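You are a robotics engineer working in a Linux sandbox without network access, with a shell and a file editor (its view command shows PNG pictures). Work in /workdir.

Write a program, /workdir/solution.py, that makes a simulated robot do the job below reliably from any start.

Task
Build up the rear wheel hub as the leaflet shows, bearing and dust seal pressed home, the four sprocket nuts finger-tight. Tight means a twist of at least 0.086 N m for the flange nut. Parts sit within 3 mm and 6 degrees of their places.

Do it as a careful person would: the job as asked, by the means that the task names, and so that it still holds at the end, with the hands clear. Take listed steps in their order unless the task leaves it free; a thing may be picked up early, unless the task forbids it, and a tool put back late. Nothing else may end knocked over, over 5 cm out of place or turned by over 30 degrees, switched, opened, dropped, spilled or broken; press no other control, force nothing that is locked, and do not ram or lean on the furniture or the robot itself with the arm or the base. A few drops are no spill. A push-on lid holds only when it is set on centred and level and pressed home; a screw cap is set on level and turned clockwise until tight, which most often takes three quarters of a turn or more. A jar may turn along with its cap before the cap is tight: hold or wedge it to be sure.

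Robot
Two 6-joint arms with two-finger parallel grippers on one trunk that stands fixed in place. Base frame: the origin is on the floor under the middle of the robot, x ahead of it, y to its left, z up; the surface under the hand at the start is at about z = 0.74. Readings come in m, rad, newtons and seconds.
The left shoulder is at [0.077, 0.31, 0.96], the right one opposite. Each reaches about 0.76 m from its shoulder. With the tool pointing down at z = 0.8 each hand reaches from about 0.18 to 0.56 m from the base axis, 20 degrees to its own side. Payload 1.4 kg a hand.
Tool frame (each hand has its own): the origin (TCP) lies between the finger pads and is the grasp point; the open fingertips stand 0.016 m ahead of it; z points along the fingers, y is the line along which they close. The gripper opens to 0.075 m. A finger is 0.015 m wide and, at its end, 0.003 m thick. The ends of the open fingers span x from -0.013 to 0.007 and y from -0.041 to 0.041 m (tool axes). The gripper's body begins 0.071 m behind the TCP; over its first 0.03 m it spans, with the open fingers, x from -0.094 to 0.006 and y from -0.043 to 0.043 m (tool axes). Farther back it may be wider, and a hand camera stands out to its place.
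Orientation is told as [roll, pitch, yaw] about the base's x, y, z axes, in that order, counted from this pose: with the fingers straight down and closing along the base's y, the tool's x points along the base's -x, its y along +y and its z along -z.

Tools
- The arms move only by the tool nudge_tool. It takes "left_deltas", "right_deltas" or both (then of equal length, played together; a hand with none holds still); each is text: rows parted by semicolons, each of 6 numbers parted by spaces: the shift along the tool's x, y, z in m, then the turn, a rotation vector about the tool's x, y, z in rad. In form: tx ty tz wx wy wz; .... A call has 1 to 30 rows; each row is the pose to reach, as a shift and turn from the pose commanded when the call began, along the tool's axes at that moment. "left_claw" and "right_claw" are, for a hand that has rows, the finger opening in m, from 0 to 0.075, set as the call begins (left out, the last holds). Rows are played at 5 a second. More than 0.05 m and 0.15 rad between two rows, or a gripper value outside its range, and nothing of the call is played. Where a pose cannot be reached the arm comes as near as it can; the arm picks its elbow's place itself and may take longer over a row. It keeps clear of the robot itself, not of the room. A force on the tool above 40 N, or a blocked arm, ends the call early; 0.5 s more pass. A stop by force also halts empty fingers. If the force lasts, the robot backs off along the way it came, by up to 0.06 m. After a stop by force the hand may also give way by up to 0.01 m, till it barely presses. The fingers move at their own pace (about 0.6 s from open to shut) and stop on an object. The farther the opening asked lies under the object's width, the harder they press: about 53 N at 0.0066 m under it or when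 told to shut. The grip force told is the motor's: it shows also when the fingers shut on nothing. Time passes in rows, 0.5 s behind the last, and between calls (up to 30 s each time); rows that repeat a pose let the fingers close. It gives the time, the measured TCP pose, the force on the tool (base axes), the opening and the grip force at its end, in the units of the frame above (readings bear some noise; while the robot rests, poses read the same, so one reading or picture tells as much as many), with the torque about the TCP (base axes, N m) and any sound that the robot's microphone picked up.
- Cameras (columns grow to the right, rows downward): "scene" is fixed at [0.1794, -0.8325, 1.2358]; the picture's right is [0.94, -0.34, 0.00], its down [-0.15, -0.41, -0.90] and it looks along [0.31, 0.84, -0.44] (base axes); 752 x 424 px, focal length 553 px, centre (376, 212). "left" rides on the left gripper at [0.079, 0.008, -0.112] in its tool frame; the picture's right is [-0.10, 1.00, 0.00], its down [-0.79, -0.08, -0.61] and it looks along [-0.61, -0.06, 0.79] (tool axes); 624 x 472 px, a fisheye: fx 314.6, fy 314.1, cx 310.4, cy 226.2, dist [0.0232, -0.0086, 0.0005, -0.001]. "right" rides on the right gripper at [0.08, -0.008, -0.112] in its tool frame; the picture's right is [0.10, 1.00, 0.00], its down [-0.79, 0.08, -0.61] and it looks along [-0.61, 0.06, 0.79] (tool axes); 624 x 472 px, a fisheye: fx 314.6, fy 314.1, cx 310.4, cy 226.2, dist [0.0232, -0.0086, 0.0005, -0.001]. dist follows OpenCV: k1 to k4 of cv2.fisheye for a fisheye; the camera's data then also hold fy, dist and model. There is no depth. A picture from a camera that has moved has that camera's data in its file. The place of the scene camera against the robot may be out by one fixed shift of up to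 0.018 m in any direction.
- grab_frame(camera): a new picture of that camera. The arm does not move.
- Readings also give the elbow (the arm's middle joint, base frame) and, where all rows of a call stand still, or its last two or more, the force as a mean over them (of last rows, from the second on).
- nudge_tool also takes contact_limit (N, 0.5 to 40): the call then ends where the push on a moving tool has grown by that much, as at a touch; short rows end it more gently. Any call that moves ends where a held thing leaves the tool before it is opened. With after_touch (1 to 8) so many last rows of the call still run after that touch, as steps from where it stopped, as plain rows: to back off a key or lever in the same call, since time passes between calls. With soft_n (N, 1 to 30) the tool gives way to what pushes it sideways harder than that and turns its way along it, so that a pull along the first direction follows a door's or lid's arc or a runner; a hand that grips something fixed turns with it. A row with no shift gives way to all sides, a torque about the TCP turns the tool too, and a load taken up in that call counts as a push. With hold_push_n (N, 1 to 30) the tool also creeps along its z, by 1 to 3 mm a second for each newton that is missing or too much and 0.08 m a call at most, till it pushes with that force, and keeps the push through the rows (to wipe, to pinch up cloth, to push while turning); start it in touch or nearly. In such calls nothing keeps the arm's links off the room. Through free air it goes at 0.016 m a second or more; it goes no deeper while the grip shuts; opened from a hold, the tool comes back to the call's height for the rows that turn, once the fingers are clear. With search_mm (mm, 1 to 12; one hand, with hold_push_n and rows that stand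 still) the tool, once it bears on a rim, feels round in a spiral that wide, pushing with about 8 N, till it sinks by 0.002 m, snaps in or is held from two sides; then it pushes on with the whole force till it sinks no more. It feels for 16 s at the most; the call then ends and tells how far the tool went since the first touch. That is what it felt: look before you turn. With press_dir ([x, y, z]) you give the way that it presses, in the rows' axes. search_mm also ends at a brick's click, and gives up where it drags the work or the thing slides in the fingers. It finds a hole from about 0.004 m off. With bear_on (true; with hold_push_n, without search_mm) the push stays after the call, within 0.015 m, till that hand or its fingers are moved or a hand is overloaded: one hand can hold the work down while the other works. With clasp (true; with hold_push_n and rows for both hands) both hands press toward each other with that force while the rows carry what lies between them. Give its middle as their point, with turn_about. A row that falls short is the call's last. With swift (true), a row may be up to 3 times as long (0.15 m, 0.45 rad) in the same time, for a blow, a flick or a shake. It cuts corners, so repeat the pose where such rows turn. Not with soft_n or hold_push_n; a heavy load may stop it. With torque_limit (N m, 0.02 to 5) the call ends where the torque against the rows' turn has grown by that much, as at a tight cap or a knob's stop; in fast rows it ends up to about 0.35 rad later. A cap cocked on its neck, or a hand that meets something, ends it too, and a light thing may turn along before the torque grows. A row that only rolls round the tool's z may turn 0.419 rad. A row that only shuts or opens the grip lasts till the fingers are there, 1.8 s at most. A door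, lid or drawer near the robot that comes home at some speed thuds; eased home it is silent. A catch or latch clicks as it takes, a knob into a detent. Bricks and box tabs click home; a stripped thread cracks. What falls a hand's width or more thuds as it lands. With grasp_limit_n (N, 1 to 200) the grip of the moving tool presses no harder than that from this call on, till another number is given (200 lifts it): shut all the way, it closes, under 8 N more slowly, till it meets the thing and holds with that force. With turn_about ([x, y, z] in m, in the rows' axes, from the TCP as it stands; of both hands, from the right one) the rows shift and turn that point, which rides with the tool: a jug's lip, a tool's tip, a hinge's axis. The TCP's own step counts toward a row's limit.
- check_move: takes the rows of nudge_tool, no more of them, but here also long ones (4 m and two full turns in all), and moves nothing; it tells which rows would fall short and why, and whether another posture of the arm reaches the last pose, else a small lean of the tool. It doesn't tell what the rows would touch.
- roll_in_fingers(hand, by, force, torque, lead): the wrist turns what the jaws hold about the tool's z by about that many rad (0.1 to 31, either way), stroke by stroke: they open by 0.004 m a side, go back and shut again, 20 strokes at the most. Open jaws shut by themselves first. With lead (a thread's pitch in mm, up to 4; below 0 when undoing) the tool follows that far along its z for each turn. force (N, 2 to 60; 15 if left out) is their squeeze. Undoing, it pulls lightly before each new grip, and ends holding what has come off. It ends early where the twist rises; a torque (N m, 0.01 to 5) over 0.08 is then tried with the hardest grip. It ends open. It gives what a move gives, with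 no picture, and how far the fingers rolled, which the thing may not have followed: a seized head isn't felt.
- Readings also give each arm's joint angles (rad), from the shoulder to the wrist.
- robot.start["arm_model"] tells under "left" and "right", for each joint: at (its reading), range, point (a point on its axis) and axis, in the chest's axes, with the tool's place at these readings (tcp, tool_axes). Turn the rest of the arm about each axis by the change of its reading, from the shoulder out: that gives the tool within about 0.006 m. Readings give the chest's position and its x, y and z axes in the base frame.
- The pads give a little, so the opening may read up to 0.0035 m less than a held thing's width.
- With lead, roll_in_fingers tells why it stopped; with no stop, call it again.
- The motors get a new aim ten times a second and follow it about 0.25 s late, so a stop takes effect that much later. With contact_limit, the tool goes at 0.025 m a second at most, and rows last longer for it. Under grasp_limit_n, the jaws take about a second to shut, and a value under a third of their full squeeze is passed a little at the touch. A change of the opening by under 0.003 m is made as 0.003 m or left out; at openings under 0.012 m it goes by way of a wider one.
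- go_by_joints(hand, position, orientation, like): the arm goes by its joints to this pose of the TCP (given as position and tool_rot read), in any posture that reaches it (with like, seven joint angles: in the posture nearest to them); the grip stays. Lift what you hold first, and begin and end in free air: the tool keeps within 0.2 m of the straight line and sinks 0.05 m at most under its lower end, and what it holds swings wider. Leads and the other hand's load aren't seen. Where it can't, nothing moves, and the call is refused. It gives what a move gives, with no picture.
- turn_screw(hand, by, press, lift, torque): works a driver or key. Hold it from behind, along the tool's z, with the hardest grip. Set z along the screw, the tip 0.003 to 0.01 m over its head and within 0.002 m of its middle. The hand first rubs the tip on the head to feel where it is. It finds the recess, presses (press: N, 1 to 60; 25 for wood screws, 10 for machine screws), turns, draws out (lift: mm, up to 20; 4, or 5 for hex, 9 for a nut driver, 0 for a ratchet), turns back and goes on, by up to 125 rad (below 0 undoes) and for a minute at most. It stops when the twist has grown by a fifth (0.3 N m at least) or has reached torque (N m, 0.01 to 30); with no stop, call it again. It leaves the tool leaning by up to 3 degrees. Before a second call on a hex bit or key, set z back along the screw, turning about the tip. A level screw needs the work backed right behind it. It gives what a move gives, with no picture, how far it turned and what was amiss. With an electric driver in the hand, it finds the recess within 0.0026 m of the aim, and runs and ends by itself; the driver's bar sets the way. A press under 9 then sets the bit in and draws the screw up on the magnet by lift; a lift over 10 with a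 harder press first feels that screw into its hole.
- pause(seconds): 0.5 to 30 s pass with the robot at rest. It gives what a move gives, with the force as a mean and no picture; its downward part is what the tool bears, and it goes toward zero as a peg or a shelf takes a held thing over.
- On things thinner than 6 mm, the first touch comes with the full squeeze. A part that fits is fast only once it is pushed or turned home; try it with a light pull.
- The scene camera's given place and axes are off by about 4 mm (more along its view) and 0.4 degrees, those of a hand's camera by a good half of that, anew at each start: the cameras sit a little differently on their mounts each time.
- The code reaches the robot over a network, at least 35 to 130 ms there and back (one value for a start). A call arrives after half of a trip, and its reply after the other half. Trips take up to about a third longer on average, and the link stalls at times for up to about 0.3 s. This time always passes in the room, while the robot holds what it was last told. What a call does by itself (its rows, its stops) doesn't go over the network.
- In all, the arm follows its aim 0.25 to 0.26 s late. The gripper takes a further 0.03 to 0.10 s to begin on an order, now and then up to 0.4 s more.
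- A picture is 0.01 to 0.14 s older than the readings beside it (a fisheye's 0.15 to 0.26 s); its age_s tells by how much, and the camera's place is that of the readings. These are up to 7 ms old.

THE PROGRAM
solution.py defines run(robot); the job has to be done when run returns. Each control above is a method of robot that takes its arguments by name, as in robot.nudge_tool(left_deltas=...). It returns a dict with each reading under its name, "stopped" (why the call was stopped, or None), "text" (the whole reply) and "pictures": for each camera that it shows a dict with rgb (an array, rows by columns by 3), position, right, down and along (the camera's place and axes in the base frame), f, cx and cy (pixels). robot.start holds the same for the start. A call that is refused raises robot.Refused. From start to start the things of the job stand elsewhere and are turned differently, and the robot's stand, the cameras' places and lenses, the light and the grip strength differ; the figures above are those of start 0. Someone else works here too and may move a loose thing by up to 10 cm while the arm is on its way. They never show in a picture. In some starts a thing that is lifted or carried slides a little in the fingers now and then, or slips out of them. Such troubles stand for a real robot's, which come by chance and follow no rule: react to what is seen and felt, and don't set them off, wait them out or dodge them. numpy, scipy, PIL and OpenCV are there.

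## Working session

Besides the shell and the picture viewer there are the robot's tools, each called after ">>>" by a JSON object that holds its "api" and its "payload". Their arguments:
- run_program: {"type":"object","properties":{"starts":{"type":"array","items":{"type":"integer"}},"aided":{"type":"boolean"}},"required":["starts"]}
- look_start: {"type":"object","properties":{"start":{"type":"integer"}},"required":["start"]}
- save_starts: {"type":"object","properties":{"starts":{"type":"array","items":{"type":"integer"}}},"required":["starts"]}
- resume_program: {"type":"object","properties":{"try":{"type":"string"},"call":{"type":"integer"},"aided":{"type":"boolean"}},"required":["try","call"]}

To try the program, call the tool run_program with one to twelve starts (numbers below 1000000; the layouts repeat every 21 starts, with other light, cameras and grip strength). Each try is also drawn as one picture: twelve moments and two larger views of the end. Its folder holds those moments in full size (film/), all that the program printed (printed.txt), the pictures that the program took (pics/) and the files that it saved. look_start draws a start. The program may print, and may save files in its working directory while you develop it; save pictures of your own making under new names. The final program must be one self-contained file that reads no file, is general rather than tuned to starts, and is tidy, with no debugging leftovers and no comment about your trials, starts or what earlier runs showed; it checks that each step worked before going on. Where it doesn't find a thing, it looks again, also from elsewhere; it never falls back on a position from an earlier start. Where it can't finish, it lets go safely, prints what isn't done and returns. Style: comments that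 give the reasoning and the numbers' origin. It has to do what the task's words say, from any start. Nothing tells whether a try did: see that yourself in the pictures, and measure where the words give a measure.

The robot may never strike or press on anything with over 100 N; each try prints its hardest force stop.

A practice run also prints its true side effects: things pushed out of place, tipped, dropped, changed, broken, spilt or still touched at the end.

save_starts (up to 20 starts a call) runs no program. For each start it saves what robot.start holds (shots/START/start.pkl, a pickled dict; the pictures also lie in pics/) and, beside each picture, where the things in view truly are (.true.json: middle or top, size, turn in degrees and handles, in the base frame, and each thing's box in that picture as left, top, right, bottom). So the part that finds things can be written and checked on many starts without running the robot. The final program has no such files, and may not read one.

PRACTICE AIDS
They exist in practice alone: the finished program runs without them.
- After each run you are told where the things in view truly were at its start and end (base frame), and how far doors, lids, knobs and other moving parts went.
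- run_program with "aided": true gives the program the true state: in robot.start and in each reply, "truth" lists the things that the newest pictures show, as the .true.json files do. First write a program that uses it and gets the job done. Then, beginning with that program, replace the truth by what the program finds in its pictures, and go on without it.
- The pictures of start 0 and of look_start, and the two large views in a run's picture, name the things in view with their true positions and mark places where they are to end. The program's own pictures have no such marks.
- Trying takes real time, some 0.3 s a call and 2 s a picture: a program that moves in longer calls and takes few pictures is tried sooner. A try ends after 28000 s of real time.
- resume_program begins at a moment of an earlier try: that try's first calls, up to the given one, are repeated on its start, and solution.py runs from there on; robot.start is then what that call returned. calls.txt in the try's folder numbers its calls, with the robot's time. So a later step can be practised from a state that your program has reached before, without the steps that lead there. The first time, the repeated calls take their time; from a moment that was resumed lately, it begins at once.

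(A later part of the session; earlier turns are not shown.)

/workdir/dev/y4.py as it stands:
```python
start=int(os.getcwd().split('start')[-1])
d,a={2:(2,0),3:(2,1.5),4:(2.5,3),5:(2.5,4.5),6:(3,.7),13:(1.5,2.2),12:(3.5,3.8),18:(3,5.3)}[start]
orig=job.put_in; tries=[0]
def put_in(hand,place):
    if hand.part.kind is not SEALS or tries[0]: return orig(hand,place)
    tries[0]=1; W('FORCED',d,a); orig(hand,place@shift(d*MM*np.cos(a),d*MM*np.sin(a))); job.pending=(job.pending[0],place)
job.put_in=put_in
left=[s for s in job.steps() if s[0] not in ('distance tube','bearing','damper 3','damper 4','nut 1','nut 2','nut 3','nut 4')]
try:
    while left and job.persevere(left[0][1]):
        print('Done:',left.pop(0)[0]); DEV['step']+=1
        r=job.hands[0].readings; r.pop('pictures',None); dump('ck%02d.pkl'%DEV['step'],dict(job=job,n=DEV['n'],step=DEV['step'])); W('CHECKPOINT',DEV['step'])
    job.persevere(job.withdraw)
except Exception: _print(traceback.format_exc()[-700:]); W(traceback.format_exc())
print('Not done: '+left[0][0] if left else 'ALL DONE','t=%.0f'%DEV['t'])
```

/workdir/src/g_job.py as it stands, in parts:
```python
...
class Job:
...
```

>>> {"api": "run_program", "payload": {"starts": [2,3,4,5,6,13,12,18], "aided": true}}

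```text
start 2: the program ran to its end; ended at 104 s after 57 calls; force stops 0; side effects: none; picture: runs/039_start2/film.png
truly, at the start (base frame, m): rear wheel hub middle [0.55, -0.037, 0.771], turned 75.0 degrees; black distance tube middle [0.425, -0.118, 0.757], turned -39.0 degrees; rubber damper middle [0.539, 0.143, 0.751], turned -64.0 degrees; rubber damper middle [0.408, 0.24, 0.751], turned -116.0 degrees; rubber damper middle [0.71, 0.139, 0.751], turned -166.0 degrees; rubber damper middle [0.612, 0.241, 0.751], turned 137.0 degrees; sprocket carrier middle [0.485, -0.26, 0.761], turned -86.0 degrees; chain sprocket middle [0.654, -0.28, 0.752], turned -77.0 degrees; silver axle collar middle [0.623, 0.109, 0.751], turned 10.0 degrees; wheel bearing middle [0.434, 0.122, 0.746], turned 176.0 degrees; green dust seal middle [0.399, -0.036, 0.744], turned 143.0 degrees; flange nut middle [0.703, -0.476, 0.746], turned -3.0 degrees; flange nut middle [0.506, -0.432, 0.746], turned 85.0 degrees; flange nut middle [0.491, -0.533, 0.746], turned 161.0 degrees; flange nut middle [0.391, -0.178, 0.746], turned 130.0 degrees
truly, at the end (base frame, m): rear wheel hub middle [0.55, -0.037, 0.771], turned 75.0 degrees; black distance tube middle [0.425, -0.118, 0.757], turned -39.0 degrees; rubber damper middle [0.539, 0.143, 0.751], turned -64.0 degrees; rubber damper middle [0.408, 0.24, 0.751], turned -116.0 degrees; rubber damper middle [0.71, 0.139, 0.751], turned -166.0 degrees; rubber damper middle [0.612, 0.241, 0.751], turned 137.0 degrees; sprocket carrier middle [0.485, -0.26, 0.761], turned -86.0 degrees; chain sprocket middle [0.654, -0.28, 0.752], turned -77.0 degrees; silver axle collar middle [0.623, 0.109, 0.751],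 turned 10.0 degrees; wheel bearing middle [0.434, 0.122, 0.746], turned 176.0 degrees; green dust seal middle [0.399, -0.036, 0.744], turned 143.0 degrees; flange nut middle [0.703, -0.476, 0.746], turned -3.0 degrees; flange nut middle [0.506, -0.432, 0.746], turned 85.0 degrees; flange nut middle [0.491, -0.533, 0.746], turned 161.0 degrees; flange nut middle [0.391, -0.178, 0.746], turned 130.0 degrees; rear hub leaflet middle [0.853, -0.077, 0.873], turned -90.0 degrees
Traceback (most recent call last):
  File "<string>", line 12, in <module>
  File "solution.py", line 1923, in dump
    with open(name,'wb') as f: Pk(f).dump(o)
                               ~~~~~~~~~~^^^
_pickle.PicklingError: Can't pickle <function put_in at 0x7f43272eae80>: import of module '<run_path>' failed

Not done: drawing the hub near t=104

start 3: the program ran to its end; ended at 111 s after 57 calls; force stops 0; side effects: none; picture: runs/039_start3/film.png
truly, at the start (base frame, m): rear wheel hub middle [0.648, 0.052, 0.771], turned -172.0 degrees; black distance tube middle [0.511, 0.258, 0.757], turned 60.0 degrees; rubber damper middle [0.687, 0.421, 0.751], turned 26.0 degrees; rubber damper middle [0.513, 0.17, 0.751], turned 8.0 degrees; rubber damper middle [0.606, 0.227, 0.751], turned -144.0 degrees; rubber damper middle [0.556, 0.368, 0.751], turned 145.0 degrees; sprocket carrier middle [0.468, -0.155, 0.761], turned 86.0 degrees; chain sprocket middle [0.663, -0.239, 0.75], turned -74.0 degrees; silver axle collar middle [0.743, 0.25, 0.751], turned 21.0 degrees; wheel bearing middle [0.475, 0.077, 0.746], turned -12.0 degrees; green dust seal middle [0.441, 0.205, 0.744], turned 75.0 degrees; flange nut middle [0.528, -0.248, 0.746], turned 128.0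 degrees; flange nut middle [0.464, 0.018, 0.746], turned -167.0 degrees; flange nut middle [0.535, -0.349, 0.746], turned -96.0 degrees
truly, at the end (base frame, m): rear wheel hub middle [0.648, 0.052, 0.771], turned -172.0 degrees; black distance tube middle [0.511, 0.258, 0.757], turned 60.0 degrees; rubber damper middle [0.687, 0.421, 0.751], turned 26.0 degrees; rubber damper middle [0.513, 0.17, 0.751], turned 8.0 degrees; rubber damper middle [0.606, 0.227, 0.751], turned -144.0 degrees; rubber damper middle [0.556, 0.368, 0.751], turned 145.0 degrees; sprocket carrier middle [0.468, -0.155, 0.761], turned 86.0 degrees; chain sprocket middle [0.663, -0.239, 0.75], turned -74.0 degrees; silver axle collar middle [0.743, 0.25, 0.751], turned 21.0 degrees; wheel bearing middle [0.475, 0.077, 0.746], turned -12.0 degrees; green dust seal middle [0.441, 0.205, 0.744], turned 75.0 degrees; flange nut middle [0.528, -0.248, 0.746], turned 128.0 degrees; flange nut middle [0.464, 0.018, 0.746], turned -167.0 degrees; flange nut middle [0.762, 0.066, 0.746], turned 103.0 degrees; flange nut middle [0.535, -0.349, 0.746], turned -96.0 degrees; rear hub leaflet middle [0.897, 0.029, 0.873], turned -90.0 degrees
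Traceback (most recent call last):
  File "<string>", line 12, in <module>
  File "solution.py", line 1923, in dump
    with open(name,'wb') as f: Pk(f).dump(o)
                               ~~~~~~~~~~^^^
_pickle.PicklingError: Can't pickle <function put_in at 0x7fa4788f2e80>: import of module '<run_path>' failed

Not done: drawing the hub near t=111

start 4: the program ran to its end; ended at 114 s after 57 calls; force stops 0; side effects: none; picture: runs/039_start4/film.png
truly, at the start (base frame, m): rear wheel hub middle [0.498, -0.128, 0.771], turned -83.0 degrees; black distance tube middle [0.56, -0.011, 0.757], turned 131.0 degrees; rubber damper middle [0.681, 0.054, 0.751], turned 24.0 degrees; rubber damper middle [0.449, 0.233, 0.751], turned 157.0 degrees; rubber damper middle [0.67, -0.111, 0.751], turned 142.0 degrees; rubber damper middle [0.576, 0.207, 0.751], turned -44.0 degrees; sprocket carrier middle [0.439, -0.311, 0.761], turned 23.0 degrees; chain sprocket middle [0.653, -0.325, 0.752], turned -70.0 degrees; silver axle collar middle [0.693, -0.03, 0.751], turned 147.0 degrees; wheel bearing middle [0.532, 0.289, 0.746], turned 48.0 degrees; green dust seal middle [0.453, 0.093, 0.744], turned -22.0 degrees; flange nut middle [0.37, -0.084, 0.746], turned 70.0 degrees; flange nut middle [0.505, -0.449, 0.746], turned -74.0 degrees; flange nut middle [0.486, -0.533, 0.746], turned 67.0 degrees; flange nut middle [0.504, -0.568, 0.746], turned -82.0 degrees
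truly, at the end (base frame, m): rear wheel hub middle [0.498, -0.128, 0.771], turned -83.0 degrees; black distance tube middle [0.56, -0.011, 0.757], turned 131.0 degrees; rubber damper middle [0.681, 0.054, 0.751], turned 24.0 degrees; rubber damper middle [0.449, 0.233, 0.751], turned 157.0 degrees; rubber damper middle [0.67, -0.111, 0.751], turned 142.0 degrees; rubber damper middle [0.576, 0.207, 0.751], turned -44.0 degrees; sprocket carrier middle [0.439, -0.311, 0.761], turned 23.0 degrees; chain sprocket middle [0.653, -0.325, 0.752], turned -70.0 degrees; silver axle collar middle [0.693, -0.03, 0.751], turned 147.0 degrees; wheel bearing middle [0.532, 0.289, 0.746], turned 48.0 degrees; green dust seal middle [0.453, 0.093, 0.744], turned -22.0 degrees; flange nut middle [0.37, -0.084, 0.746], turned 70.0 degrees; flange nut middle [0.505, -0.449, 0.746], turned -74.0 degrees; flange nut middle [0.486, -0.533, 0.746], turned 67.0 degrees; flange nut middle [0.504, -0.568, 0.746], turned -82.0 degrees; rear hub leaflet middle [0.839, -0.125, 0.873], turned -90.0 degrees
Traceback (most recent call last):
  File "<string>", line 12, in <module>
  File "solution.py", line 1923, in dump
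    with open(name,'wb') as f: Pk(f).dump(o)
                               ~~~~~~~~~~^^^
_pickle.PicklingError: Can't pickle <function put_in at 0x7fae3fe72e80>: import of module '<run_path>' failed

Not done: drawing the hub near t=114

start 5: the program ran to its end; ended at 108 s after 57 calls; force stops 0; side effects: none; picture: runs/039_start5/film.png
truly, at the start (base frame, m): rear wheel hub middle [0.563, 0.045, 0.771], turned -100.0 degrees; black distance tube middle [0.474, 0.208, 0.757], turned 139.0 degrees; rubber damper middle [0.624, 0.205, 0.751], turned 102.0 degrees; rubber damper middle [0.406, 0.164, 0.751], turned 101.0 degrees; rubber damper middle [0.696, 0.095, 0.751], turned 26.0 degrees; rubber damper middle [0.601, 0.433, 0.751], turned -124.0 degrees; sprocket carrier middle [0.479, -0.159, 0.761], turned -100.0 degrees; chain sprocket middle [0.658, -0.178, 0.752], turned -76.0 degrees; silver axle collar middle [0.738, 0.333, 0.751], turned 35.0 degrees; wheel bearing middle [0.431, -0.049, 0.746], turned 113.0 degrees; green dust seal middle [0.396, 0.058, 0.744], turned 120.0 degrees; flange nut middle [0.375, -0.26, 0.746], turned 37.0 degrees; flange nut middle [0.5, -0.335, 0.746], turned -115.0 degrees; flange nut middle [0.464, -0.252, 0.746], turned 73.0 degrees; flange nut middle [0.424, -0.265, 0.746], turned -15.0 degrees
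truly, at the end (base frame, m): rear wheel hub middle [0.563, 0.045, 0.771], turned -100.0 degrees; black distance tube middle [0.474, 0.208, 0.757], turned 139.0 degrees; rubber damper middle [0.624, 0.205, 0.751], turned 102.0 degrees; rubber damper middle [0.406, 0.164, 0.751], turned 101.0 degrees; rubber damper middle [0.696, 0.095, 0.751], turned 26.0 degrees; rubber damper middle [0.601, 0.433, 0.751], turned -124.0 degrees; sprocket carrier middle [0.479, -0.159, 0.761], turned -100.0 degrees; chain sprocket middle [0.658, -0.178, 0.752], turned -76.0 degrees; silver axle collar middle [0.738, 0.333, 0.751], turned 35.0 degrees; wheel bearing middle [0.431, -0.049, 0.746], turned 113.0 degrees; green dust seal middle [0.396, 0.058, 0.744], turned 120.0 degrees; flange nut middle [0.375, -0.26, 0.746], turned 37.0 degrees; flange nut middle [0.5, -0.335, 0.746], turned -115.0 degrees; flange nut middle [0.464, -0.252, 0.746], turned 73.0 degrees; flange nut middle [0.424, -0.265, 0.746], turned -15.0 degrees; rear hub leaflet middle [0.839, 0.025, 0.873], turned -90.0 degrees
Traceback (most recent call last):
  File "<string>", line 12, in <module>
  File "solution.py", line 1923, in dump
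    with open(name,'wb') as f: Pk(f).dump(o)
                               ~~~~~~~~~~^^^
_pickle.PicklingError: Can't pickle <function put_in at 0x7f4ccbeeee80>: import of module '<run_path>' failed

Not done: drawing the hub near t=108

start 6: the program ran to its end; ended at 110 s after 57 calls; force stops 0; side effects: none; picture: runs/039_start6/film.png
truly, at the start (base frame, m): rear wheel hub middle [0.583, -0.114, 0.771], turned -94.0 degrees; black distance tube middle [0.366, -0.111, 0.757], turned 47.0 degrees; rubber damper middle [0.45, -0.005, 0.751], turned -163.0 degrees; rubber damper middle [0.428, 0.191, 0.751], turned -27.0 degrees; rubber damper middle [0.565, 0.26, 0.751], turned -85.0 degrees; rubber damper middle [0.668, 0.102, 0.751], turned -152.0 degrees; sprocket carrier middle [0.414, -0.286, 0.761], turned -80.0 degrees; chain sprocket middle [0.653, -0.325, 0.752], turned -70.0 degrees; silver axle collar middle [0.578, 0.096, 0.751], turned -24.0 degrees; wheel bearing middle [0.404, -0.175, 0.746], turned 101.0 degrees; green dust seal middle [0.548, -0.311, 0.744], turned -120.0 degrees; flange nut middle [0.482, -0.427, 0.746], turned -109.0 degrees; flange nut middle [0.402, -0.561, 0.746], turned 136.0 degrees; flange nut middle [0.657, -0.467, 0.746], turned -170.0 degrees; flange nut middle [0.434, -0.389, 0.746], turned 2.0 degrees
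truly, at the end (base frame, m): rear wheel hub middle [0.583, -0.114, 0.771], turned -94.0 degrees; black distance tube middle [0.366, -0.111, 0.757], turned 47.0 degrees; rubber damper middle [0.45, -0.005, 0.751], turned -163.0 degrees; rubber damper middle [0.428, 0.191, 0.751], turned -27.0 degrees; rubber damper middle [0.565, 0.26, 0.751], turned -85.0 degrees; rubber damper middle [0.668, 0.102, 0.751], turned -152.0 degrees; sprocket carrier middle [0.414, -0.286, 0.761], turned -80.0 degrees; chain sprocket middle [0.653, -0.325, 0.752], turned -70.0 degrees; silver axle collar middle [0.578, 0.096, 0.751], turned -24.0 degrees; wheel bearing middle [0.404, -0.175, 0.746], turned 101.0 degrees; green dust seal middle [0.548, -0.311, 0.744], turned -120.0 degrees; flange nut middle [0.482, -0.427, 0.746], turned -109.0 degrees; flange nut middle [0.402, -0.561, 0.746], turned 136.0 degrees; flange nut middle [0.657, -0.467, 0.746], turned -170.0 degrees; flange nut middle [0.434, -0.389, 0.746], turned 2.0 degrees; rear hub leaflet middle [0.839, -0.125, 0.873], turned -90.0 degrees
Traceback (most recent call last):
  File "<string>", line 12, in <module>
  File "solution.py", line 1923, in dump
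    with open(name,'wb') as f: Pk(f).dump(o)
                               ~~~~~~~~~~^^^
_pickle.PicklingError: Can't pickle <function put_in at 0x7f3d84ed2e80>: import of module '<run_path>' failed

Not done: drawing the hub near t=109

start 13: the program ran to its end; ended at 107 s after 56 calls; force stops 0; side effects: none; picture: runs/039_start13/film.png
truly, at the start (base frame, m): rear wheel hub middle [0.671, 0.026, 0.771], turned -178.0 degrees; black distance tube middle [0.447, 0.062, 0.757], turned -25.0 degrees; rubber damper middle [0.539, 0.187, 0.751], turned -172.0 degrees; rubber damper middle [0.477, 0.268, 0.751], turned -82.0 degrees; rubber damper middle [0.693, 0.194, 0.751], turned 100.0 degrees; rubber damper middle [0.756, 0.315, 0.751], turned -160.0 degrees; sprocket carrier middle [0.525, -0.174, 0.761], turned -87.0 degrees; chain sprocket middle [0.703, -0.175, 0.752], turned -70.0 degrees; silver axle collar middle [0.615, 0.317, 0.751], turned 51.0 degrees; wheel bearing middle [0.448, 0.116, 0.746], turned 55.0 degrees; green dust seal middle [0.498, 0.009, 0.744], turned 0.0 degrees; flange nut middle [0.459, -0.065, 0.746], turned -103.0 degrees; flange nut middle [0.455, -0.309, 0.746], turned 27.0 degrees; flange nut middle [0.498, -0.077, 0.746], turned -84.0 degrees; flange nut middle [0.525, -0.32, 0.746], turned -148.0 degrees
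truly, at the end (base frame, m): rear wheel hub middle [0.671, 0.026, 0.771], turned -178.0 degrees; black distance tube middle [0.447, 0.062, 0.757], turned -25.0 degrees; rubber damper middle [0.539, 0.187, 0.751], turned -172.0 degrees; rubber damper middle [0.477, 0.268, 0.751], turned -82.0 degrees; rubber damper middle [0.693, 0.194, 0.751], turned 100.0 degrees; rubber damper middle [0.756, 0.315, 0.751], turned -160.0 degrees; sprocket carrier middle [0.525, -0.174, 0.761], turned -87.0 degrees; chain sprocket middle [0.703, -0.175, 0.752], turned -70.0 degrees; silver axle collar middle [0.615, 0.317, 0.751], turned 51.0 degrees; wheel bearing middle [0.448, 0.116, 0.746], turned 55.0 degrees; green dust seal middle [0.498, 0.009, 0.744], turned 0.0 degrees; flange nut middle [0.459, -0.065, 0.746], turned -103.0 degrees; flange nut middle [0.455, -0.309, 0.746], turned 27.0 degrees; flange nut middle [0.498, -0.077, 0.746], turned -84.0 degrees; flange nut middle [0.525, -0.32, 0.746], turned -148.0 degrees; rear hub leaflet middle [0.9, 0.022, 0.873], turned -89.0 degrees
Traceback (most recent call last):
  File "<string>", line 12, in <module>
  File "solution.py", line 1923, in dump
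    with open(name,'wb') as f: Pk(f).dump(o)
                               ~~~~~~~~~~^^^
_pickle.PicklingError: Can't pickle <function put_in at 0x7fdaf5b12e80>: import of module '<run_path>' failed

Not done: drawing the hub near t=106

start 12: the program ran to its end; ended at 106 s after 57 calls; force stops 0; side effects: none; picture: runs/039_start12/film.png
truly, at the start (base frame, m): rear wheel hub middle [0.515, -0.136, 0.771], turned 0.0 degrees; black distance tube middle [0.495, 0.17, 0.757], turned -121.0 degrees; rubber damper middle [0.504, 0.047, 0.751], turned -16.0 degrees; rubber damper middle [0.345, 0.073, 0.751], turned 144.0 degrees; rubber damper middle [0.36, -0.046, 0.751], turned -76.0 degrees; rubber damper middle [0.603, 0.21, 0.751], turned 172.0 degrees; sprocket carrier middle [0.437, -0.292, 0.761], turned -92.0 degrees; chain sprocket middle [0.607, -0.327, 0.752], turned -75.0 degrees; silver axle collar middle [0.444, 0.086, 0.751], turned -162.0 degrees; wheel bearing middle [0.587, -0.003, 0.746], turned 175.0 degrees; green dust seal middle [0.487, 0.295, 0.744], turned -102.0 degrees; flange nut middle [0.4, -0.146, 0.746], turned 159.0 degrees; flange nut middle [0.484, -0.414, 0.746], turned 128.0 degrees; flange nut middle [0.423, -0.396, 0.746], turned -158.0 degrees; flange nut middle [0.365, -0.434, 0.746], turned 149.0 degrees
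truly, at the end (base frame, m): rear wheel hub middle [0.515, -0.136, 0.771], turned 0.0 degrees; black distance tube middle [0.495, 0.17, 0.757], turned -121.0 degrees; rubber damper middle [0.504, 0.047, 0.751], turned -16.0 degrees; rubber damper middle [0.345, 0.073, 0.751], turned 144.0 degrees; rubber damper middle [0.36, -0.046, 0.751], turned -76.0 degrees; rubber damper middle [0.603, 0.21, 0.751], turned 172.0 degrees; sprocket carrier middle [0.437, -0.292, 0.761], turned -92.0 degrees; chain sprocket middle [0.607, -0.327, 0.752], turned -75.0 degrees; silver axle collar middle [0.444, 0.086, 0.751], turned -162.0 degrees; wheel bearing middle [0.587, -0.003, 0.746], turned 175.0 degrees; green dust seal middle [0.487, 0.295, 0.744], turned -102.0 degrees; flange nut middle [0.4, -0.146, 0.746], turned 159.0 degrees; flange nut middle [0.484, -0.414, 0.746], turned 128.0 degrees; flange nut middle [0.423, -0.396, 0.746], turned -158.0 degrees; flange nut middle [0.365, -0.434, 0.746], turned 149.0 degrees; rear hub leaflet middle [0.794, -0.178, 0.873], turned -89.0 degrees
Traceback (most recent call last):
  File "<string>", line 12, in <module>
  File "solution.py", line 1923, in dump
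    with open(name,'wb') as f: Pk(f).dump(o)
                               ~~~~~~~~~~^^^
_pickle.PicklingError: Can't pickle <function put_in at 0x7fc38f9fee80>: import of module '<run_path>' failed

Not done: drawing the hub near t=106

start 18: the program ran to its end; ended at 109 s after 57 calls; force stops 0; side effects: none; picture: runs/039_start18/film.png
truly, at the start (base frame, m): rear wheel hub middle [0.574, -0.022, 0.771], turned -168.0 degrees; black distance tube middle [0.541, 0.255, 0.757], turned 76.0 degrees; rubber damper middle [0.398, -0.134, 0.751], turned -115.0 degrees; rubber damper middle [0.369, 0.049, 0.751], turned -4.0 degrees; rubber damper middle [0.507, 0.354, 0.751], turned -157.0 degrees; rubber damper middle [0.483, 0.174, 0.751], turned 23.0 degrees; sprocket carrier middle [0.395, -0.271, 0.761], turned 95.0 degrees; chain sprocket middle [0.603, -0.275, 0.752], turned -70.0 degrees; silver axle collar middle [0.357, 0.229, 0.751], turned -76.0 degrees; wheel bearing middle [0.43, -0.016, 0.746], turned 52.0 degrees; green dust seal middle [0.608, 0.161, 0.744], turned -102.0 degrees; flange nut middle [0.38, -0.403, 0.746], turned -91.0 degrees; flange nut middle [0.449, -0.439, 0.746], turned 86.0 degrees; flange nut middle [0.622, -0.493, 0.746], turned -82.0 degrees; flange nut middle [0.524, -0.501, 0.746], turned -40.0 degrees
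truly, at the end (base frame, m): rear wheel hub middle [0.574, -0.022, 0.771], turned -168.0 degrees; black distance tube middle [0.541, 0.255, 0.757], turned 76.0 degrees; rubber damper middle [0.398, -0.134, 0.751], turned -115.0 degrees; rubber damper middle [0.369, 0.049, 0.751], turned -4.0 degrees; rubber damper middle [0.507, 0.354, 0.751], turned -157.0 degrees; rubber damper middle [0.483, 0.174, 0.751], turned 23.0 degrees; sprocket carrier middle [0.395, -0.271, 0.761], turned 95.0 degrees; chain sprocket middle [0.603, -0.275, 0.752], turned -70.0 degrees; silver axle collar middle [0.357, 0.229, 0.751], turned -76.0 degrees; wheel bearing middle [0.43, -0.016, 0.746], turned 52.0 degrees; green dust seal middle [0.608, 0.161, 0.744], turned -102.0 degrees; flange nut middle [0.38, -0.403, 0.746], turned -91.0 degrees; flange nut middle [0.449, -0.439, 0.746], turned 86.0 degrees; flange nut middle [0.622, -0.493, 0.746], turned -82.0 degrees; flange nut middle [0.524, -0.501, 0.746], turned -40.0 degrees; rear hub leaflet middle [0.796, -0.066, 0.873], turned -90.0 degrees
Traceback (most recent call last):
  File "<string>", line 12, in <module>
  File "solution.py", line 1923, in dump
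    with open(name,'wb') as f: Pk(f).dump(o)
                               ~~~~~~~~~~^^^
_pickle.PicklingError: Can't pickle <function put_in at 0x7f9e7521ae80>: import of module '<run_path>' failed

Not done: drawing the hub near t=109
```

```bash
cd /workdir; python - <<'E'
s=open('dev/y4.py').read()
s=s.replace("orig=job.put_in;","orig=Job.put_in;").replace("def put_in(hand,place):","def put_in(self,hand,place):").replace("orig(hand,","orig(self,hand,").replace("job.put_in=put_in","Job.put_in=put_in")
open('dev/y4.py','w').write(s)
E
rm -rf runs/039_*/pics; df -h /workdir | tail -1
```

```text
/dev/vda        252G  9.5G   72G  12% /
```

>>> {"api": "run_program", "payload": {"starts": [2,3,4,5,6,13,12,18], "aided": true}}

```text
start 2: the program ran to its end; ended at 592 s after 369 calls; force stops 0; side effects: none; picture: runs/040_start2/film.png
truly, at the start (base frame, m): rear wheel hub middle [0.55, -0.037, 0.771], turned 75.0 degrees; black distance tube middle [0.425, -0.118, 0.757], turned -39.0 degrees; rubber damper middle [0.539, 0.143, 0.751], turned -64.0 degrees; rubber damper middle [0.408, 0.24, 0.751], turned -116.0 degrees; rubber damper middle [0.71, 0.139, 0.751], turned -166.0 degrees; rubber damper middle [0.612, 0.241, 0.751], turned 137.0 degrees; sprocket carrier middle [0.485, -0.26, 0.761], turned -86.0 degrees; chain sprocket middle [0.654, -0.28, 0.752], turned -77.0 degrees; silver axle collar middle [0.623, 0.109, 0.751], turned 10.0 degrees; wheel bearing middle [0.434, 0.122, 0.746], turned 176.0 degrees; green dust seal middle [0.399, -0.036, 0.744], turned 143.0 degrees; flange nut middle [0.703, -0.476, 0.746], turned -3.0 degrees; flange nut middle [0.506, -0.432, 0.746], turned 85.0 degrees; flange nut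 middle [0.491, -0.533, 0.746], turned 161.0 degrees; flange nut middle [0.391, -0.178, 0.746], turned 130.0 degrees
truly, at the end (base frame, m): rear wheel hub middle [0.412, -0.075, 0.771], turned 72.0 degrees; black distance tube middle [0.413, -0.464, 0.757], turned -104.0 degrees; rubber damper middle [0.71, 0.139, 0.751], turned -166.0 degrees; rubber damper middle [0.612, 0.241, 0.751], turned 137.0 degrees; sprocket carrier middle [0.411, -0.076, 0.805], turned -18.0 degrees; chain sprocket middle [0.411, -0.076, 0.813], turned 162.0 degrees; silver axle collar middle [0.411, -0.076, 0.826], turned 9.0 degrees; wheel bearing middle [0.434, 0.122, 0.746], turned 176.0 degrees; green dust seal middle [0.411, -0.076, 0.819], turned 128.0 degrees; flange nut middle [0.703, -0.476, 0.746], turned -3.0 degrees; flange nut middle [0.506, -0.432, 0.746], turned 85.0 degrees; flange nut middle [0.491, -0.533, 0.746], turned 161.0 degrees; flange nut middle [0.391, -0.178, 0.746], turned 130.0 degrees
ALL DONE t=592

start 3: the program ran to its end; ended at 736 s after 449 calls; force stops 0; side effects: none; picture: runs/040_start3/film.png
truly, at the start (base frame, m): rear wheel hub middle [0.648, 0.052, 0.771], turned -172.0 degrees; black distance tube middle [0.511, 0.258, 0.757], turned 60.0 degrees; rubber damper middle [0.687, 0.421, 0.751], turned 26.0 degrees; rubber damper middle [0.513, 0.17, 0.751], turned 8.0 degrees; rubber damper middle [0.606, 0.227, 0.751], turned -144.0 degrees; rubber damper middle [0.556, 0.368, 0.751], turned 145.0 degrees; sprocket carrier middle [0.468, -0.155, 0.761], turned 86.0 degrees; chain sprocket middle [0.663, -0.239, 0.75], turned -74.0 degrees; silver axle collar middle [0.743, 0.25, 0.751], turned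 21.0 degrees; wheel bearing middle [0.475, 0.077, 0.746], turned -12.0 degrees; green dust seal middle [0.441, 0.205, 0.744], turned 75.0 degrees; flange nut middle [0.528, -0.248, 0.746], turned 128.0 degrees; flange nut middle [0.464, 0.018, 0.746], turned -167.0 degrees; flange nut middle [0.535, -0.349, 0.746], turned -96.0 degrees
truly, at the end (base frame, m): rear wheel hub middle [0.454, -0.179, 0.771], turned -173.0 degrees; black distance tube middle [0.511, 0.258, 0.757], turned 60.0 degrees; rubber damper middle [0.687, 0.421, 0.751], turned 26.0 degrees; rubber damper middle [0.556, 0.368, 0.751], turned 145.0 degrees; sprocket carrier middle [0.455, -0.179, 0.805], turned 7.0 degrees; chain sprocket middle [0.454, -0.179, 0.813], turned 7.0 degrees; silver axle collar middle [0.454, -0.179, 0.826], turned -24.0 degrees; wheel bearing middle [0.475, 0.077, 0.746], turned -12.0 degrees; green dust seal middle [0.455, -0.179, 0.819], turned 42.0 degrees; flange nut middle [0.528, -0.248, 0.746], turned 128.0 degrees; flange nut middle [0.464, 0.018, 0.746], turned -167.0 degrees; flange nut middle [0.762, 0.066, 0.746], turned 103.0 degrees; flange nut middle [0.535, -0.349, 0.746], turned -96.0 degrees
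Setback: the fingers don't get round the sprocket
Setback: the sprocket slipped out of the fingers
ALL DONE t=736

start 4: the program ran to its end; ended at 645 s after 409 calls; force stops 0; side effects: none; picture: runs/040_start4/film.png
truly, at the start (base frame, m): rear wheel hub middle [0.498, -0.128, 0.771], turned -83.0 degrees; black distance tube middle [0.56, -0.011, 0.757], turned 131.0 degrees; rubber damper middle [0.681, 0.054, 0.751], turned 24.0 degrees; rubber damper middle [0.449, 0.233, 0.751], turned 157.0 degrees; rubber damper middle [0.67, -0.111, 0.751], turned 142.0 degrees; rubber damper middle [0.576, 0.207, 0.751], turned -44.0 degrees; sprocket carrier middle [0.439, -0.311, 0.761], turned 23.0 degrees; chain sprocket middle [0.653, -0.325, 0.752], turned -70.0 degrees; silver axle collar middle [0.693, -0.03, 0.751], turned 147.0 degrees; wheel bearing middle [0.532, 0.289, 0.746], turned 48.0 degrees; green dust seal middle [0.453, 0.093, 0.744], turned -22.0 degrees; flange nut middle [0.37, -0.084, 0.746], turned 70.0 degrees; flange nut middle [0.505, -0.449, 0.746], turned -74.0 degrees; flange nut middle [0.486, -0.533, 0.746], turned 67.0 degrees; flange nut middle [0.504, -0.568, 0.746], turned -82.0 degrees
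truly, at the end (base frame, m): rear wheel hub middle [0.436, -0.153, 0.771], turned -83.0 degrees; black distance tube middle [0.56, -0.011, 0.757], turned 131.0 degrees; rubber damper middle [0.449, 0.233, 0.751], turned 157.0 degrees; rubber damper middle [0.576, 0.207, 0.751], turned -44.0 degrees; sprocket carrier middle [0.439, -0.155, 0.805], turned 6.0 degrees; chain sprocket middle [0.44, -0.154, 0.813], turned 6.0 degrees; silver axle collar middle [0.439, -0.154, 0.826], turned 154.0 degrees; wheel bearing middle [0.532, 0.289, 0.746], turned 48.0 degrees; green dust seal middle [0.439, -0.155, 0.819], turned 29.0 degrees; flange nut middle [0.37, -0.084, 0.746], turned 70.0 degrees; flange nut middle [0.505, -0.449, 0.746], turned -74.0 degrees; flange nut middle [0.486, -0.533, 0.746], turned 67.0 degrees; flange nut middle [0.504, -0.568, 0.746], turned -82.0 degrees
ALL DONE t=645

start 5: the program ran to its end; ended at 740 s after 455 calls; force stops 0; side effects: none; picture: runs/040_start5/film.png
truly, at the start (base frame, m): rear wheel hub middle [0.563, 0.045, 0.771], turned -100.0 degrees; black distance tube middle [0.474, 0.208, 0.757], turned 139.0 degrees; rubber damper middle [0.624, 0.205, 0.751], turned 102.0 degrees; rubber damper middle [0.406, 0.164, 0.751], turned 101.0 degrees; rubber damper middle [0.696, 0.095, 0.751], turned 26.0 degrees; rubber damper middle [0.601, 0.433, 0.751], turned -124.0 degrees; sprocket carrier middle [0.479, -0.159, 0.761], turned -100.0 degrees; chain sprocket middle [0.658, -0.178, 0.752], turned -76.0 degrees; silver axle collar middle [0.738, 0.333, 0.751], turned 35.0 degrees; wheel bearing middle [0.431, -0.049, 0.746], turned 113.0 degrees; green dust seal middle [0.396, 0.058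, 0.744], turned 120.0 degrees; flange nut middle [0.375, -0.26, 0.746], turned 37.0 degrees; flange nut middle [0.5, -0.335, 0.746], turned -115.0 degrees; flange nut middle [0.464, -0.252, 0.746], turned 73.0 degrees; flange nut middle [0.424, -0.265, 0.746], turned -15.0 degrees
truly, at the end (base frame, m): rear wheel hub middle [0.417, -0.086, 0.771], turned -99.0 degrees; black distance tube middle [0.474, 0.208, 0.757], turned 139.0 degrees; rubber damper middle [0.624, 0.205, 0.751], turned 102.0 degrees; rubber damper middle [0.601, 0.433, 0.751], turned -124.0 degrees; sprocket carrier middle [0.417, -0.087, 0.805], turned -100.0 degrees; chain sprocket middle [0.418, -0.087, 0.813], turned -10.0 degrees; silver axle collar middle [0.417, -0.087, 0.826], turned 17.0 degrees; wheel bearing middle [0.428, -0.373, 0.746], turned 55.0 degrees; green dust seal middle [0.417, -0.087, 0.819], turned 3.0 degrees; flange nut middle [0.375, -0.26, 0.746], turned 37.0 degrees; flange nut middle [0.49, -0.339, 0.746], turned -122.0 degrees; flange nut middle [0.464, -0.252, 0.746], turned 73.0 degrees; flange nut middle [0.424, -0.265, 0.746], turned -15.0 degrees
Setback: the seal isn't where it was
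ALL DONE t=740

start 6: the program ran to its end; ended at 733 s after 459 calls; force stops 0; side effects: none; picture: runs/040_start6/film.png
truly, at the start (base frame, m): rear wheel hub middle [0.583, -0.114, 0.771], turned -94.0 degrees; black distance tube middle [0.366, -0.111, 0.757], turned 47.0 degrees; rubber damper middle [0.45, -0.005, 0.751], turned -163.0 degrees; rubber damper middle [0.428, 0.191, 0.751], turned -27.0 degrees; rubber damper middle [0.565, 0.26, 0.751], turned -85.0 degrees; rubber damper middle [0.668, 0.102, 0.751], turned -152.0 degrees; sprocket carrier middle [0.414, -0.286, 0.761], turned -80.0 degrees; chain sprocket middle [0.653, -0.325, 0.752], turned -70.0 degrees; silver axle collar middle [0.578, 0.096, 0.751], turned -24.0 degrees; wheel bearing middle [0.404, -0.175, 0.746], turned 101.0 degrees; green dust seal middle [0.548, -0.311, 0.744], turned -120.0 degrees; flange nut middle [0.482, -0.427, 0.746], turned -109.0 degrees; flange nut middle [0.402, -0.561, 0.746], turned 136.0 degrees; flange nut middle [0.657, -0.467, 0.746], turned -170.0 degrees; flange nut middle [0.434, -0.389, 0.746], turned 2.0 degrees
truly, at the end (base frame, m): rear wheel hub middle [0.42, -0.135, 0.771], turned -94.0 degrees; black distance tube middle [0.404, -0.457, 0.757], turned -12.0 degrees; rubber damper middle [0.565, 0.26, 0.751], turned -85.0 degrees; rubber damper middle [0.668, 0.102, 0.751], turned -152.0 degrees; sprocket carrier middle [0.42, -0.134, 0.805], turned -94.0 degrees; chain sprocket middle [0.42, -0.134, 0.813], turned 86.0 degrees; silver axle collar middle [0.42, -0.134, 0.826], turned -14.0 degrees; wheel bearing middle [0.463, -0.497, 0.746], turned 68.0 degrees; green dust seal middle [0.42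, -0.134, 0.819], turned -162.0 degrees; flange nut middle [0.482, -0.427, 0.746], turned -109.0 degrees; flange nut middle [0.402, -0.561, 0.746], turned 136.0 degrees; flange nut middle [0.461, -0.318, 0.746], turned -149.0 degrees; flange nut middle [0.434, -0.389, 0.746], turned 2.0 degrees
Setback: the sprocket slipped out of the fingers
ALL DONE t=732

start 13: the program ran to its end; ended at 1013 s after 640 calls; force stops 1, the hardest at 40 N; side effects: none; picture: runs/040_start13/film.png
truly, at the start (base frame, m): rear wheel hub middle [0.671, 0.026, 0.771], turned -178.0 degrees; black distance tube middle [0.447, 0.062, 0.757], turned -25.0 degrees; rubber damper middle [0.539, 0.187, 0.751], turned -172.0 degrees; rubber damper middle [0.477, 0.268, 0.751], turned -82.0 degrees; rubber damper middle [0.693, 0.194, 0.751], turned 100.0 degrees; rubber damper middle [0.756, 0.315, 0.751], turned -160.0 degrees; sprocket carrier middle [0.525, -0.174, 0.761], turned -87.0 degrees; chain sprocket middle [0.703, -0.175, 0.752], turned -70.0 degrees; silver axle collar middle [0.615, 0.317, 0.751], turned 51.0 degrees; wheel bearing middle [0.448, 0.116, 0.746], turned 55.0 degrees; green dust seal middle [0.498, 0.009, 0.744], turned 0.0 degrees; flange nut middle [0.459, -0.065, 0.746], turned -103.0 degrees; flange nut middle [0.455, -0.309, 0.746], turned 27.0 degrees; flange nut middle [0.498, -0.077, 0.746], turned -84.0 degrees; flange nut middle [0.525, -0.32, 0.746], turned -148.0 degrees
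truly, at the end (base frame, m): rear wheel hub middle [0.411, -0.129, 0.771], turned -172.0 degrees; black distance tube middle [0.447, 0.062, 0.757], turned -25.0 degrees; rubber damper middle [0.44, -0.152, 0.803], turned -37.0 degrees; rubber damper middle [0.388, -0.159, 0.789], turned -127.0 degrees; rubber damper middle [0.381, -0.108, 0.789], turned 144.0 degrees; rubber damper middle [0.756, 0.315, 0.751], turned -160.0 degrees; sprocket carrier middle [0.491, -0.509, 0.761], turned -59.0 degrees; chain sprocket middle [0.703, -0.175, 0.752], turned -70.0 degrees; silver axle collar middle [0.615, 0.317, 0.751], turned 51.0 degrees; wheel bearing middle [0.448, 0.116, 0.746], turned 55.0 degrees; green dust seal middle [0.498, 0.009, 0.744], turned 0.0 degrees; flange nut middle [0.459, -0.065, 0.746], turned -103.0 degrees; flange nut middle [0.455, -0.309, 0.746], turned 27.0 degrees; flange nut middle [0.486, -0.389, 0.746], turned -119.0 degrees; flange nut middle [0.525, -0.32, 0.746], turned -148.0 degrees
Setback: the damper doesn't sit right, and has to come out again
Setback: the damper isn't where it was
Setback: the damper doesn't go in
Setback: stopped in row 7 (right hand): the force on the tool passed its limit at 40 N (the readings are from after the
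Setback: the damper slipped out of the fingers
Setback: the hub isn't where it was
Setback: the carrier doesn't line up
Setback: the hub isn't where it was
Setback: the hub isn't where it was
Setback: the hub isn't where it was
Setback: the hub isn't where it was
Setback: the hub isn't where it was
Setback: the hub isn't where it was
Not done: carrier t=1013

start 12: the program ran to its end; ended at 1412 s after 903 calls; force stops 1, the hardest at 40 N; side effects: none; picture: runs/040_start12/film.png
truly, at the start (base frame, m): rear wheel hub middle [0.515, -0.136, 0.771], turned 0.0 degrees; black distance tube middle [0.495, 0.17, 0.757], turned -121.0 degrees; rubber damper middle [0.504, 0.047, 0.751], turned -16.0 degrees; rubber damper middle [0.345, 0.073, 0.751], turned 144.0 degrees; rubber damper middle [0.36, -0.046, 0.751], turned -76.0 degrees; rubber damper middle [0.603, 0.21, 0.751], turned 172.0 degrees; sprocket carrier middle [0.437, -0.292, 0.761], turned -92.0 degrees; chain sprocket middle [0.607, -0.327, 0.752], turned -75.0 degrees; silver axle collar middle [0.444, 0.086, 0.751], turned -162.0 degrees; wheel bearing middle [0.587, -0.003, 0.746], turned 175.0 degrees; green dust seal middle [0.487, 0.295, 0.744], turned -102.0 degrees; flange nut middle [0.4, -0.146, 0.746], turned 159.0 degrees; flange nut middle [0.484, -0.414, 0.746], turned 128.0 degrees; flange nut middle [0.423, -0.396, 0.746], turned -158.0 degrees; flange nut middle [0.365, -0.434, 0.746], turned 149.0 degrees
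truly, at the end (base frame, m): rear wheel hub middle [0.387, -0.036, 0.771], turned 1.0 degrees; black distance tube middle [0.495, 0.17, 0.757], turned -121.0 degrees; rubber damper middle [0.395, 0.321, 0.751], turned -91.0 degrees; rubber damper middle [0.603, 0.21, 0.751], turned 172.0 degrees; sprocket carrier middle [0.388, -0.036, 0.805], turned -90.0 degrees; chain sprocket middle [0.387, -0.036, 0.813], turned -90.0 degrees; silver axle collar middle [0.458, 0.243, 0.751], turned -135.0 degrees; wheel bearing middle [0.423, -0.213, 0.746], turned 145.0 degrees; green dust seal middle [0.388, -0.036, 0.82], turned 146.0 degrees; flange nut middle [0.335, -0.301, 0.746], turned 86.0 degrees; flange nut middle [0.484, -0.414, 0.746], turned 128.0 degrees; flange nut middle [0.423, -0.396, 0.746], turned -158.0 degrees; flange nut middle [0.365, -0.434, 0.746], turned 149.0 degrees
Setback: stopped in row 2 (left hand): the force on the tool passed its limit at 40 N (the readings are from after the 
Setback: no way to bring the seal
Setback: the nut isn't where it was
Setback: the bearing slipped out of the fingers
Setback: no way to bring the seal
Setback: the bearing slipped out of the fingers
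Setback: no way to bring the seal
Not done: dust seal t=1412

start 18: the program ran to its end; ended at 629 s after 389 calls; force stops 0; side effects: none; picture: runs/040_start18/film.png
truly, at the start (base frame, m): rear wheel hub middle [0.574, -0.022, 0.771], turned -168.0 degrees; black distance tube middle [0.541, 0.255, 0.757], turned 76.0 degrees; rubber damper middle [0.398, -0.134, 0.751], turned -115.0 degrees; rubber damper middle [0.369, 0.049, 0.751], turned -4.0 degrees; rubber damper middle [0.507, 0.354, 0.751], turned -157.0 degrees; rubber damper middle [0.483, 0.174, 0.751], turned 23.0 degrees; sprocket carrier middle [0.395, -0.271, 0.761], turned 95.0 degrees; chain sprocket middle [0.603, -0.275, 0.752], turned -70.0 degrees; silver axle collar middle [0.357, 0.229, 0.751], turned -76.0 degrees; wheel bearing middle [0.43, -0.016, 0.746], turned 52.0 degrees; green dust seal middle [0.608, 0.161, 0.744], turned -102.0 degrees; flange nut middle [0.38, -0.403, 0.746], turned -91.0 degrees; flange nut middle [0.449, -0.439, 0.746], turned 86.0 degrees; flange nut middle [0.622, -0.493, 0.746], turned -82.0 degrees; flange nut middle [0.524, -0.501, 0.746], turned -40.0 degrees
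truly, at the end (base frame, m): rear wheel hub middle [0.374, -0.081, 0.771], turned -166.0 degrees; black distance tube middle [0.541, 0.255, 0.757], turned 76.0 degrees; rubber damper middle [0.507, 0.354, 0.751], turned -157.0 degrees; rubber damper middle [0.483, 0.174, 0.751], turned 23.0 degrees; sprocket carrier middle [0.374, -0.08, 0.805], turned 103.0 degrees; chain sprocket middle [0.374, -0.081, 0.813], turned 13.0 degrees; silver axle collar middle [0.374, -0.08, 0.826], turned -2.0 degrees; wheel bearing middle [0.382, 0.156, 0.746], turned 19.0 degrees; green dust seal middle [0.374, -0.08, 0.819], turned -34.0 degrees; flange nut middle [0.38, -0.403, 0.746], turned -91.0 degrees; flange nut middle [0.449, -0.439, 0.746], turned 86.0 degrees; flange nut middle [0.622, -0.493, 0.746], turned -82.0 degrees; flange nut middle [0.524, -0.501, 0.746], turned -40.0 degrees
ALL DONE t=629
```

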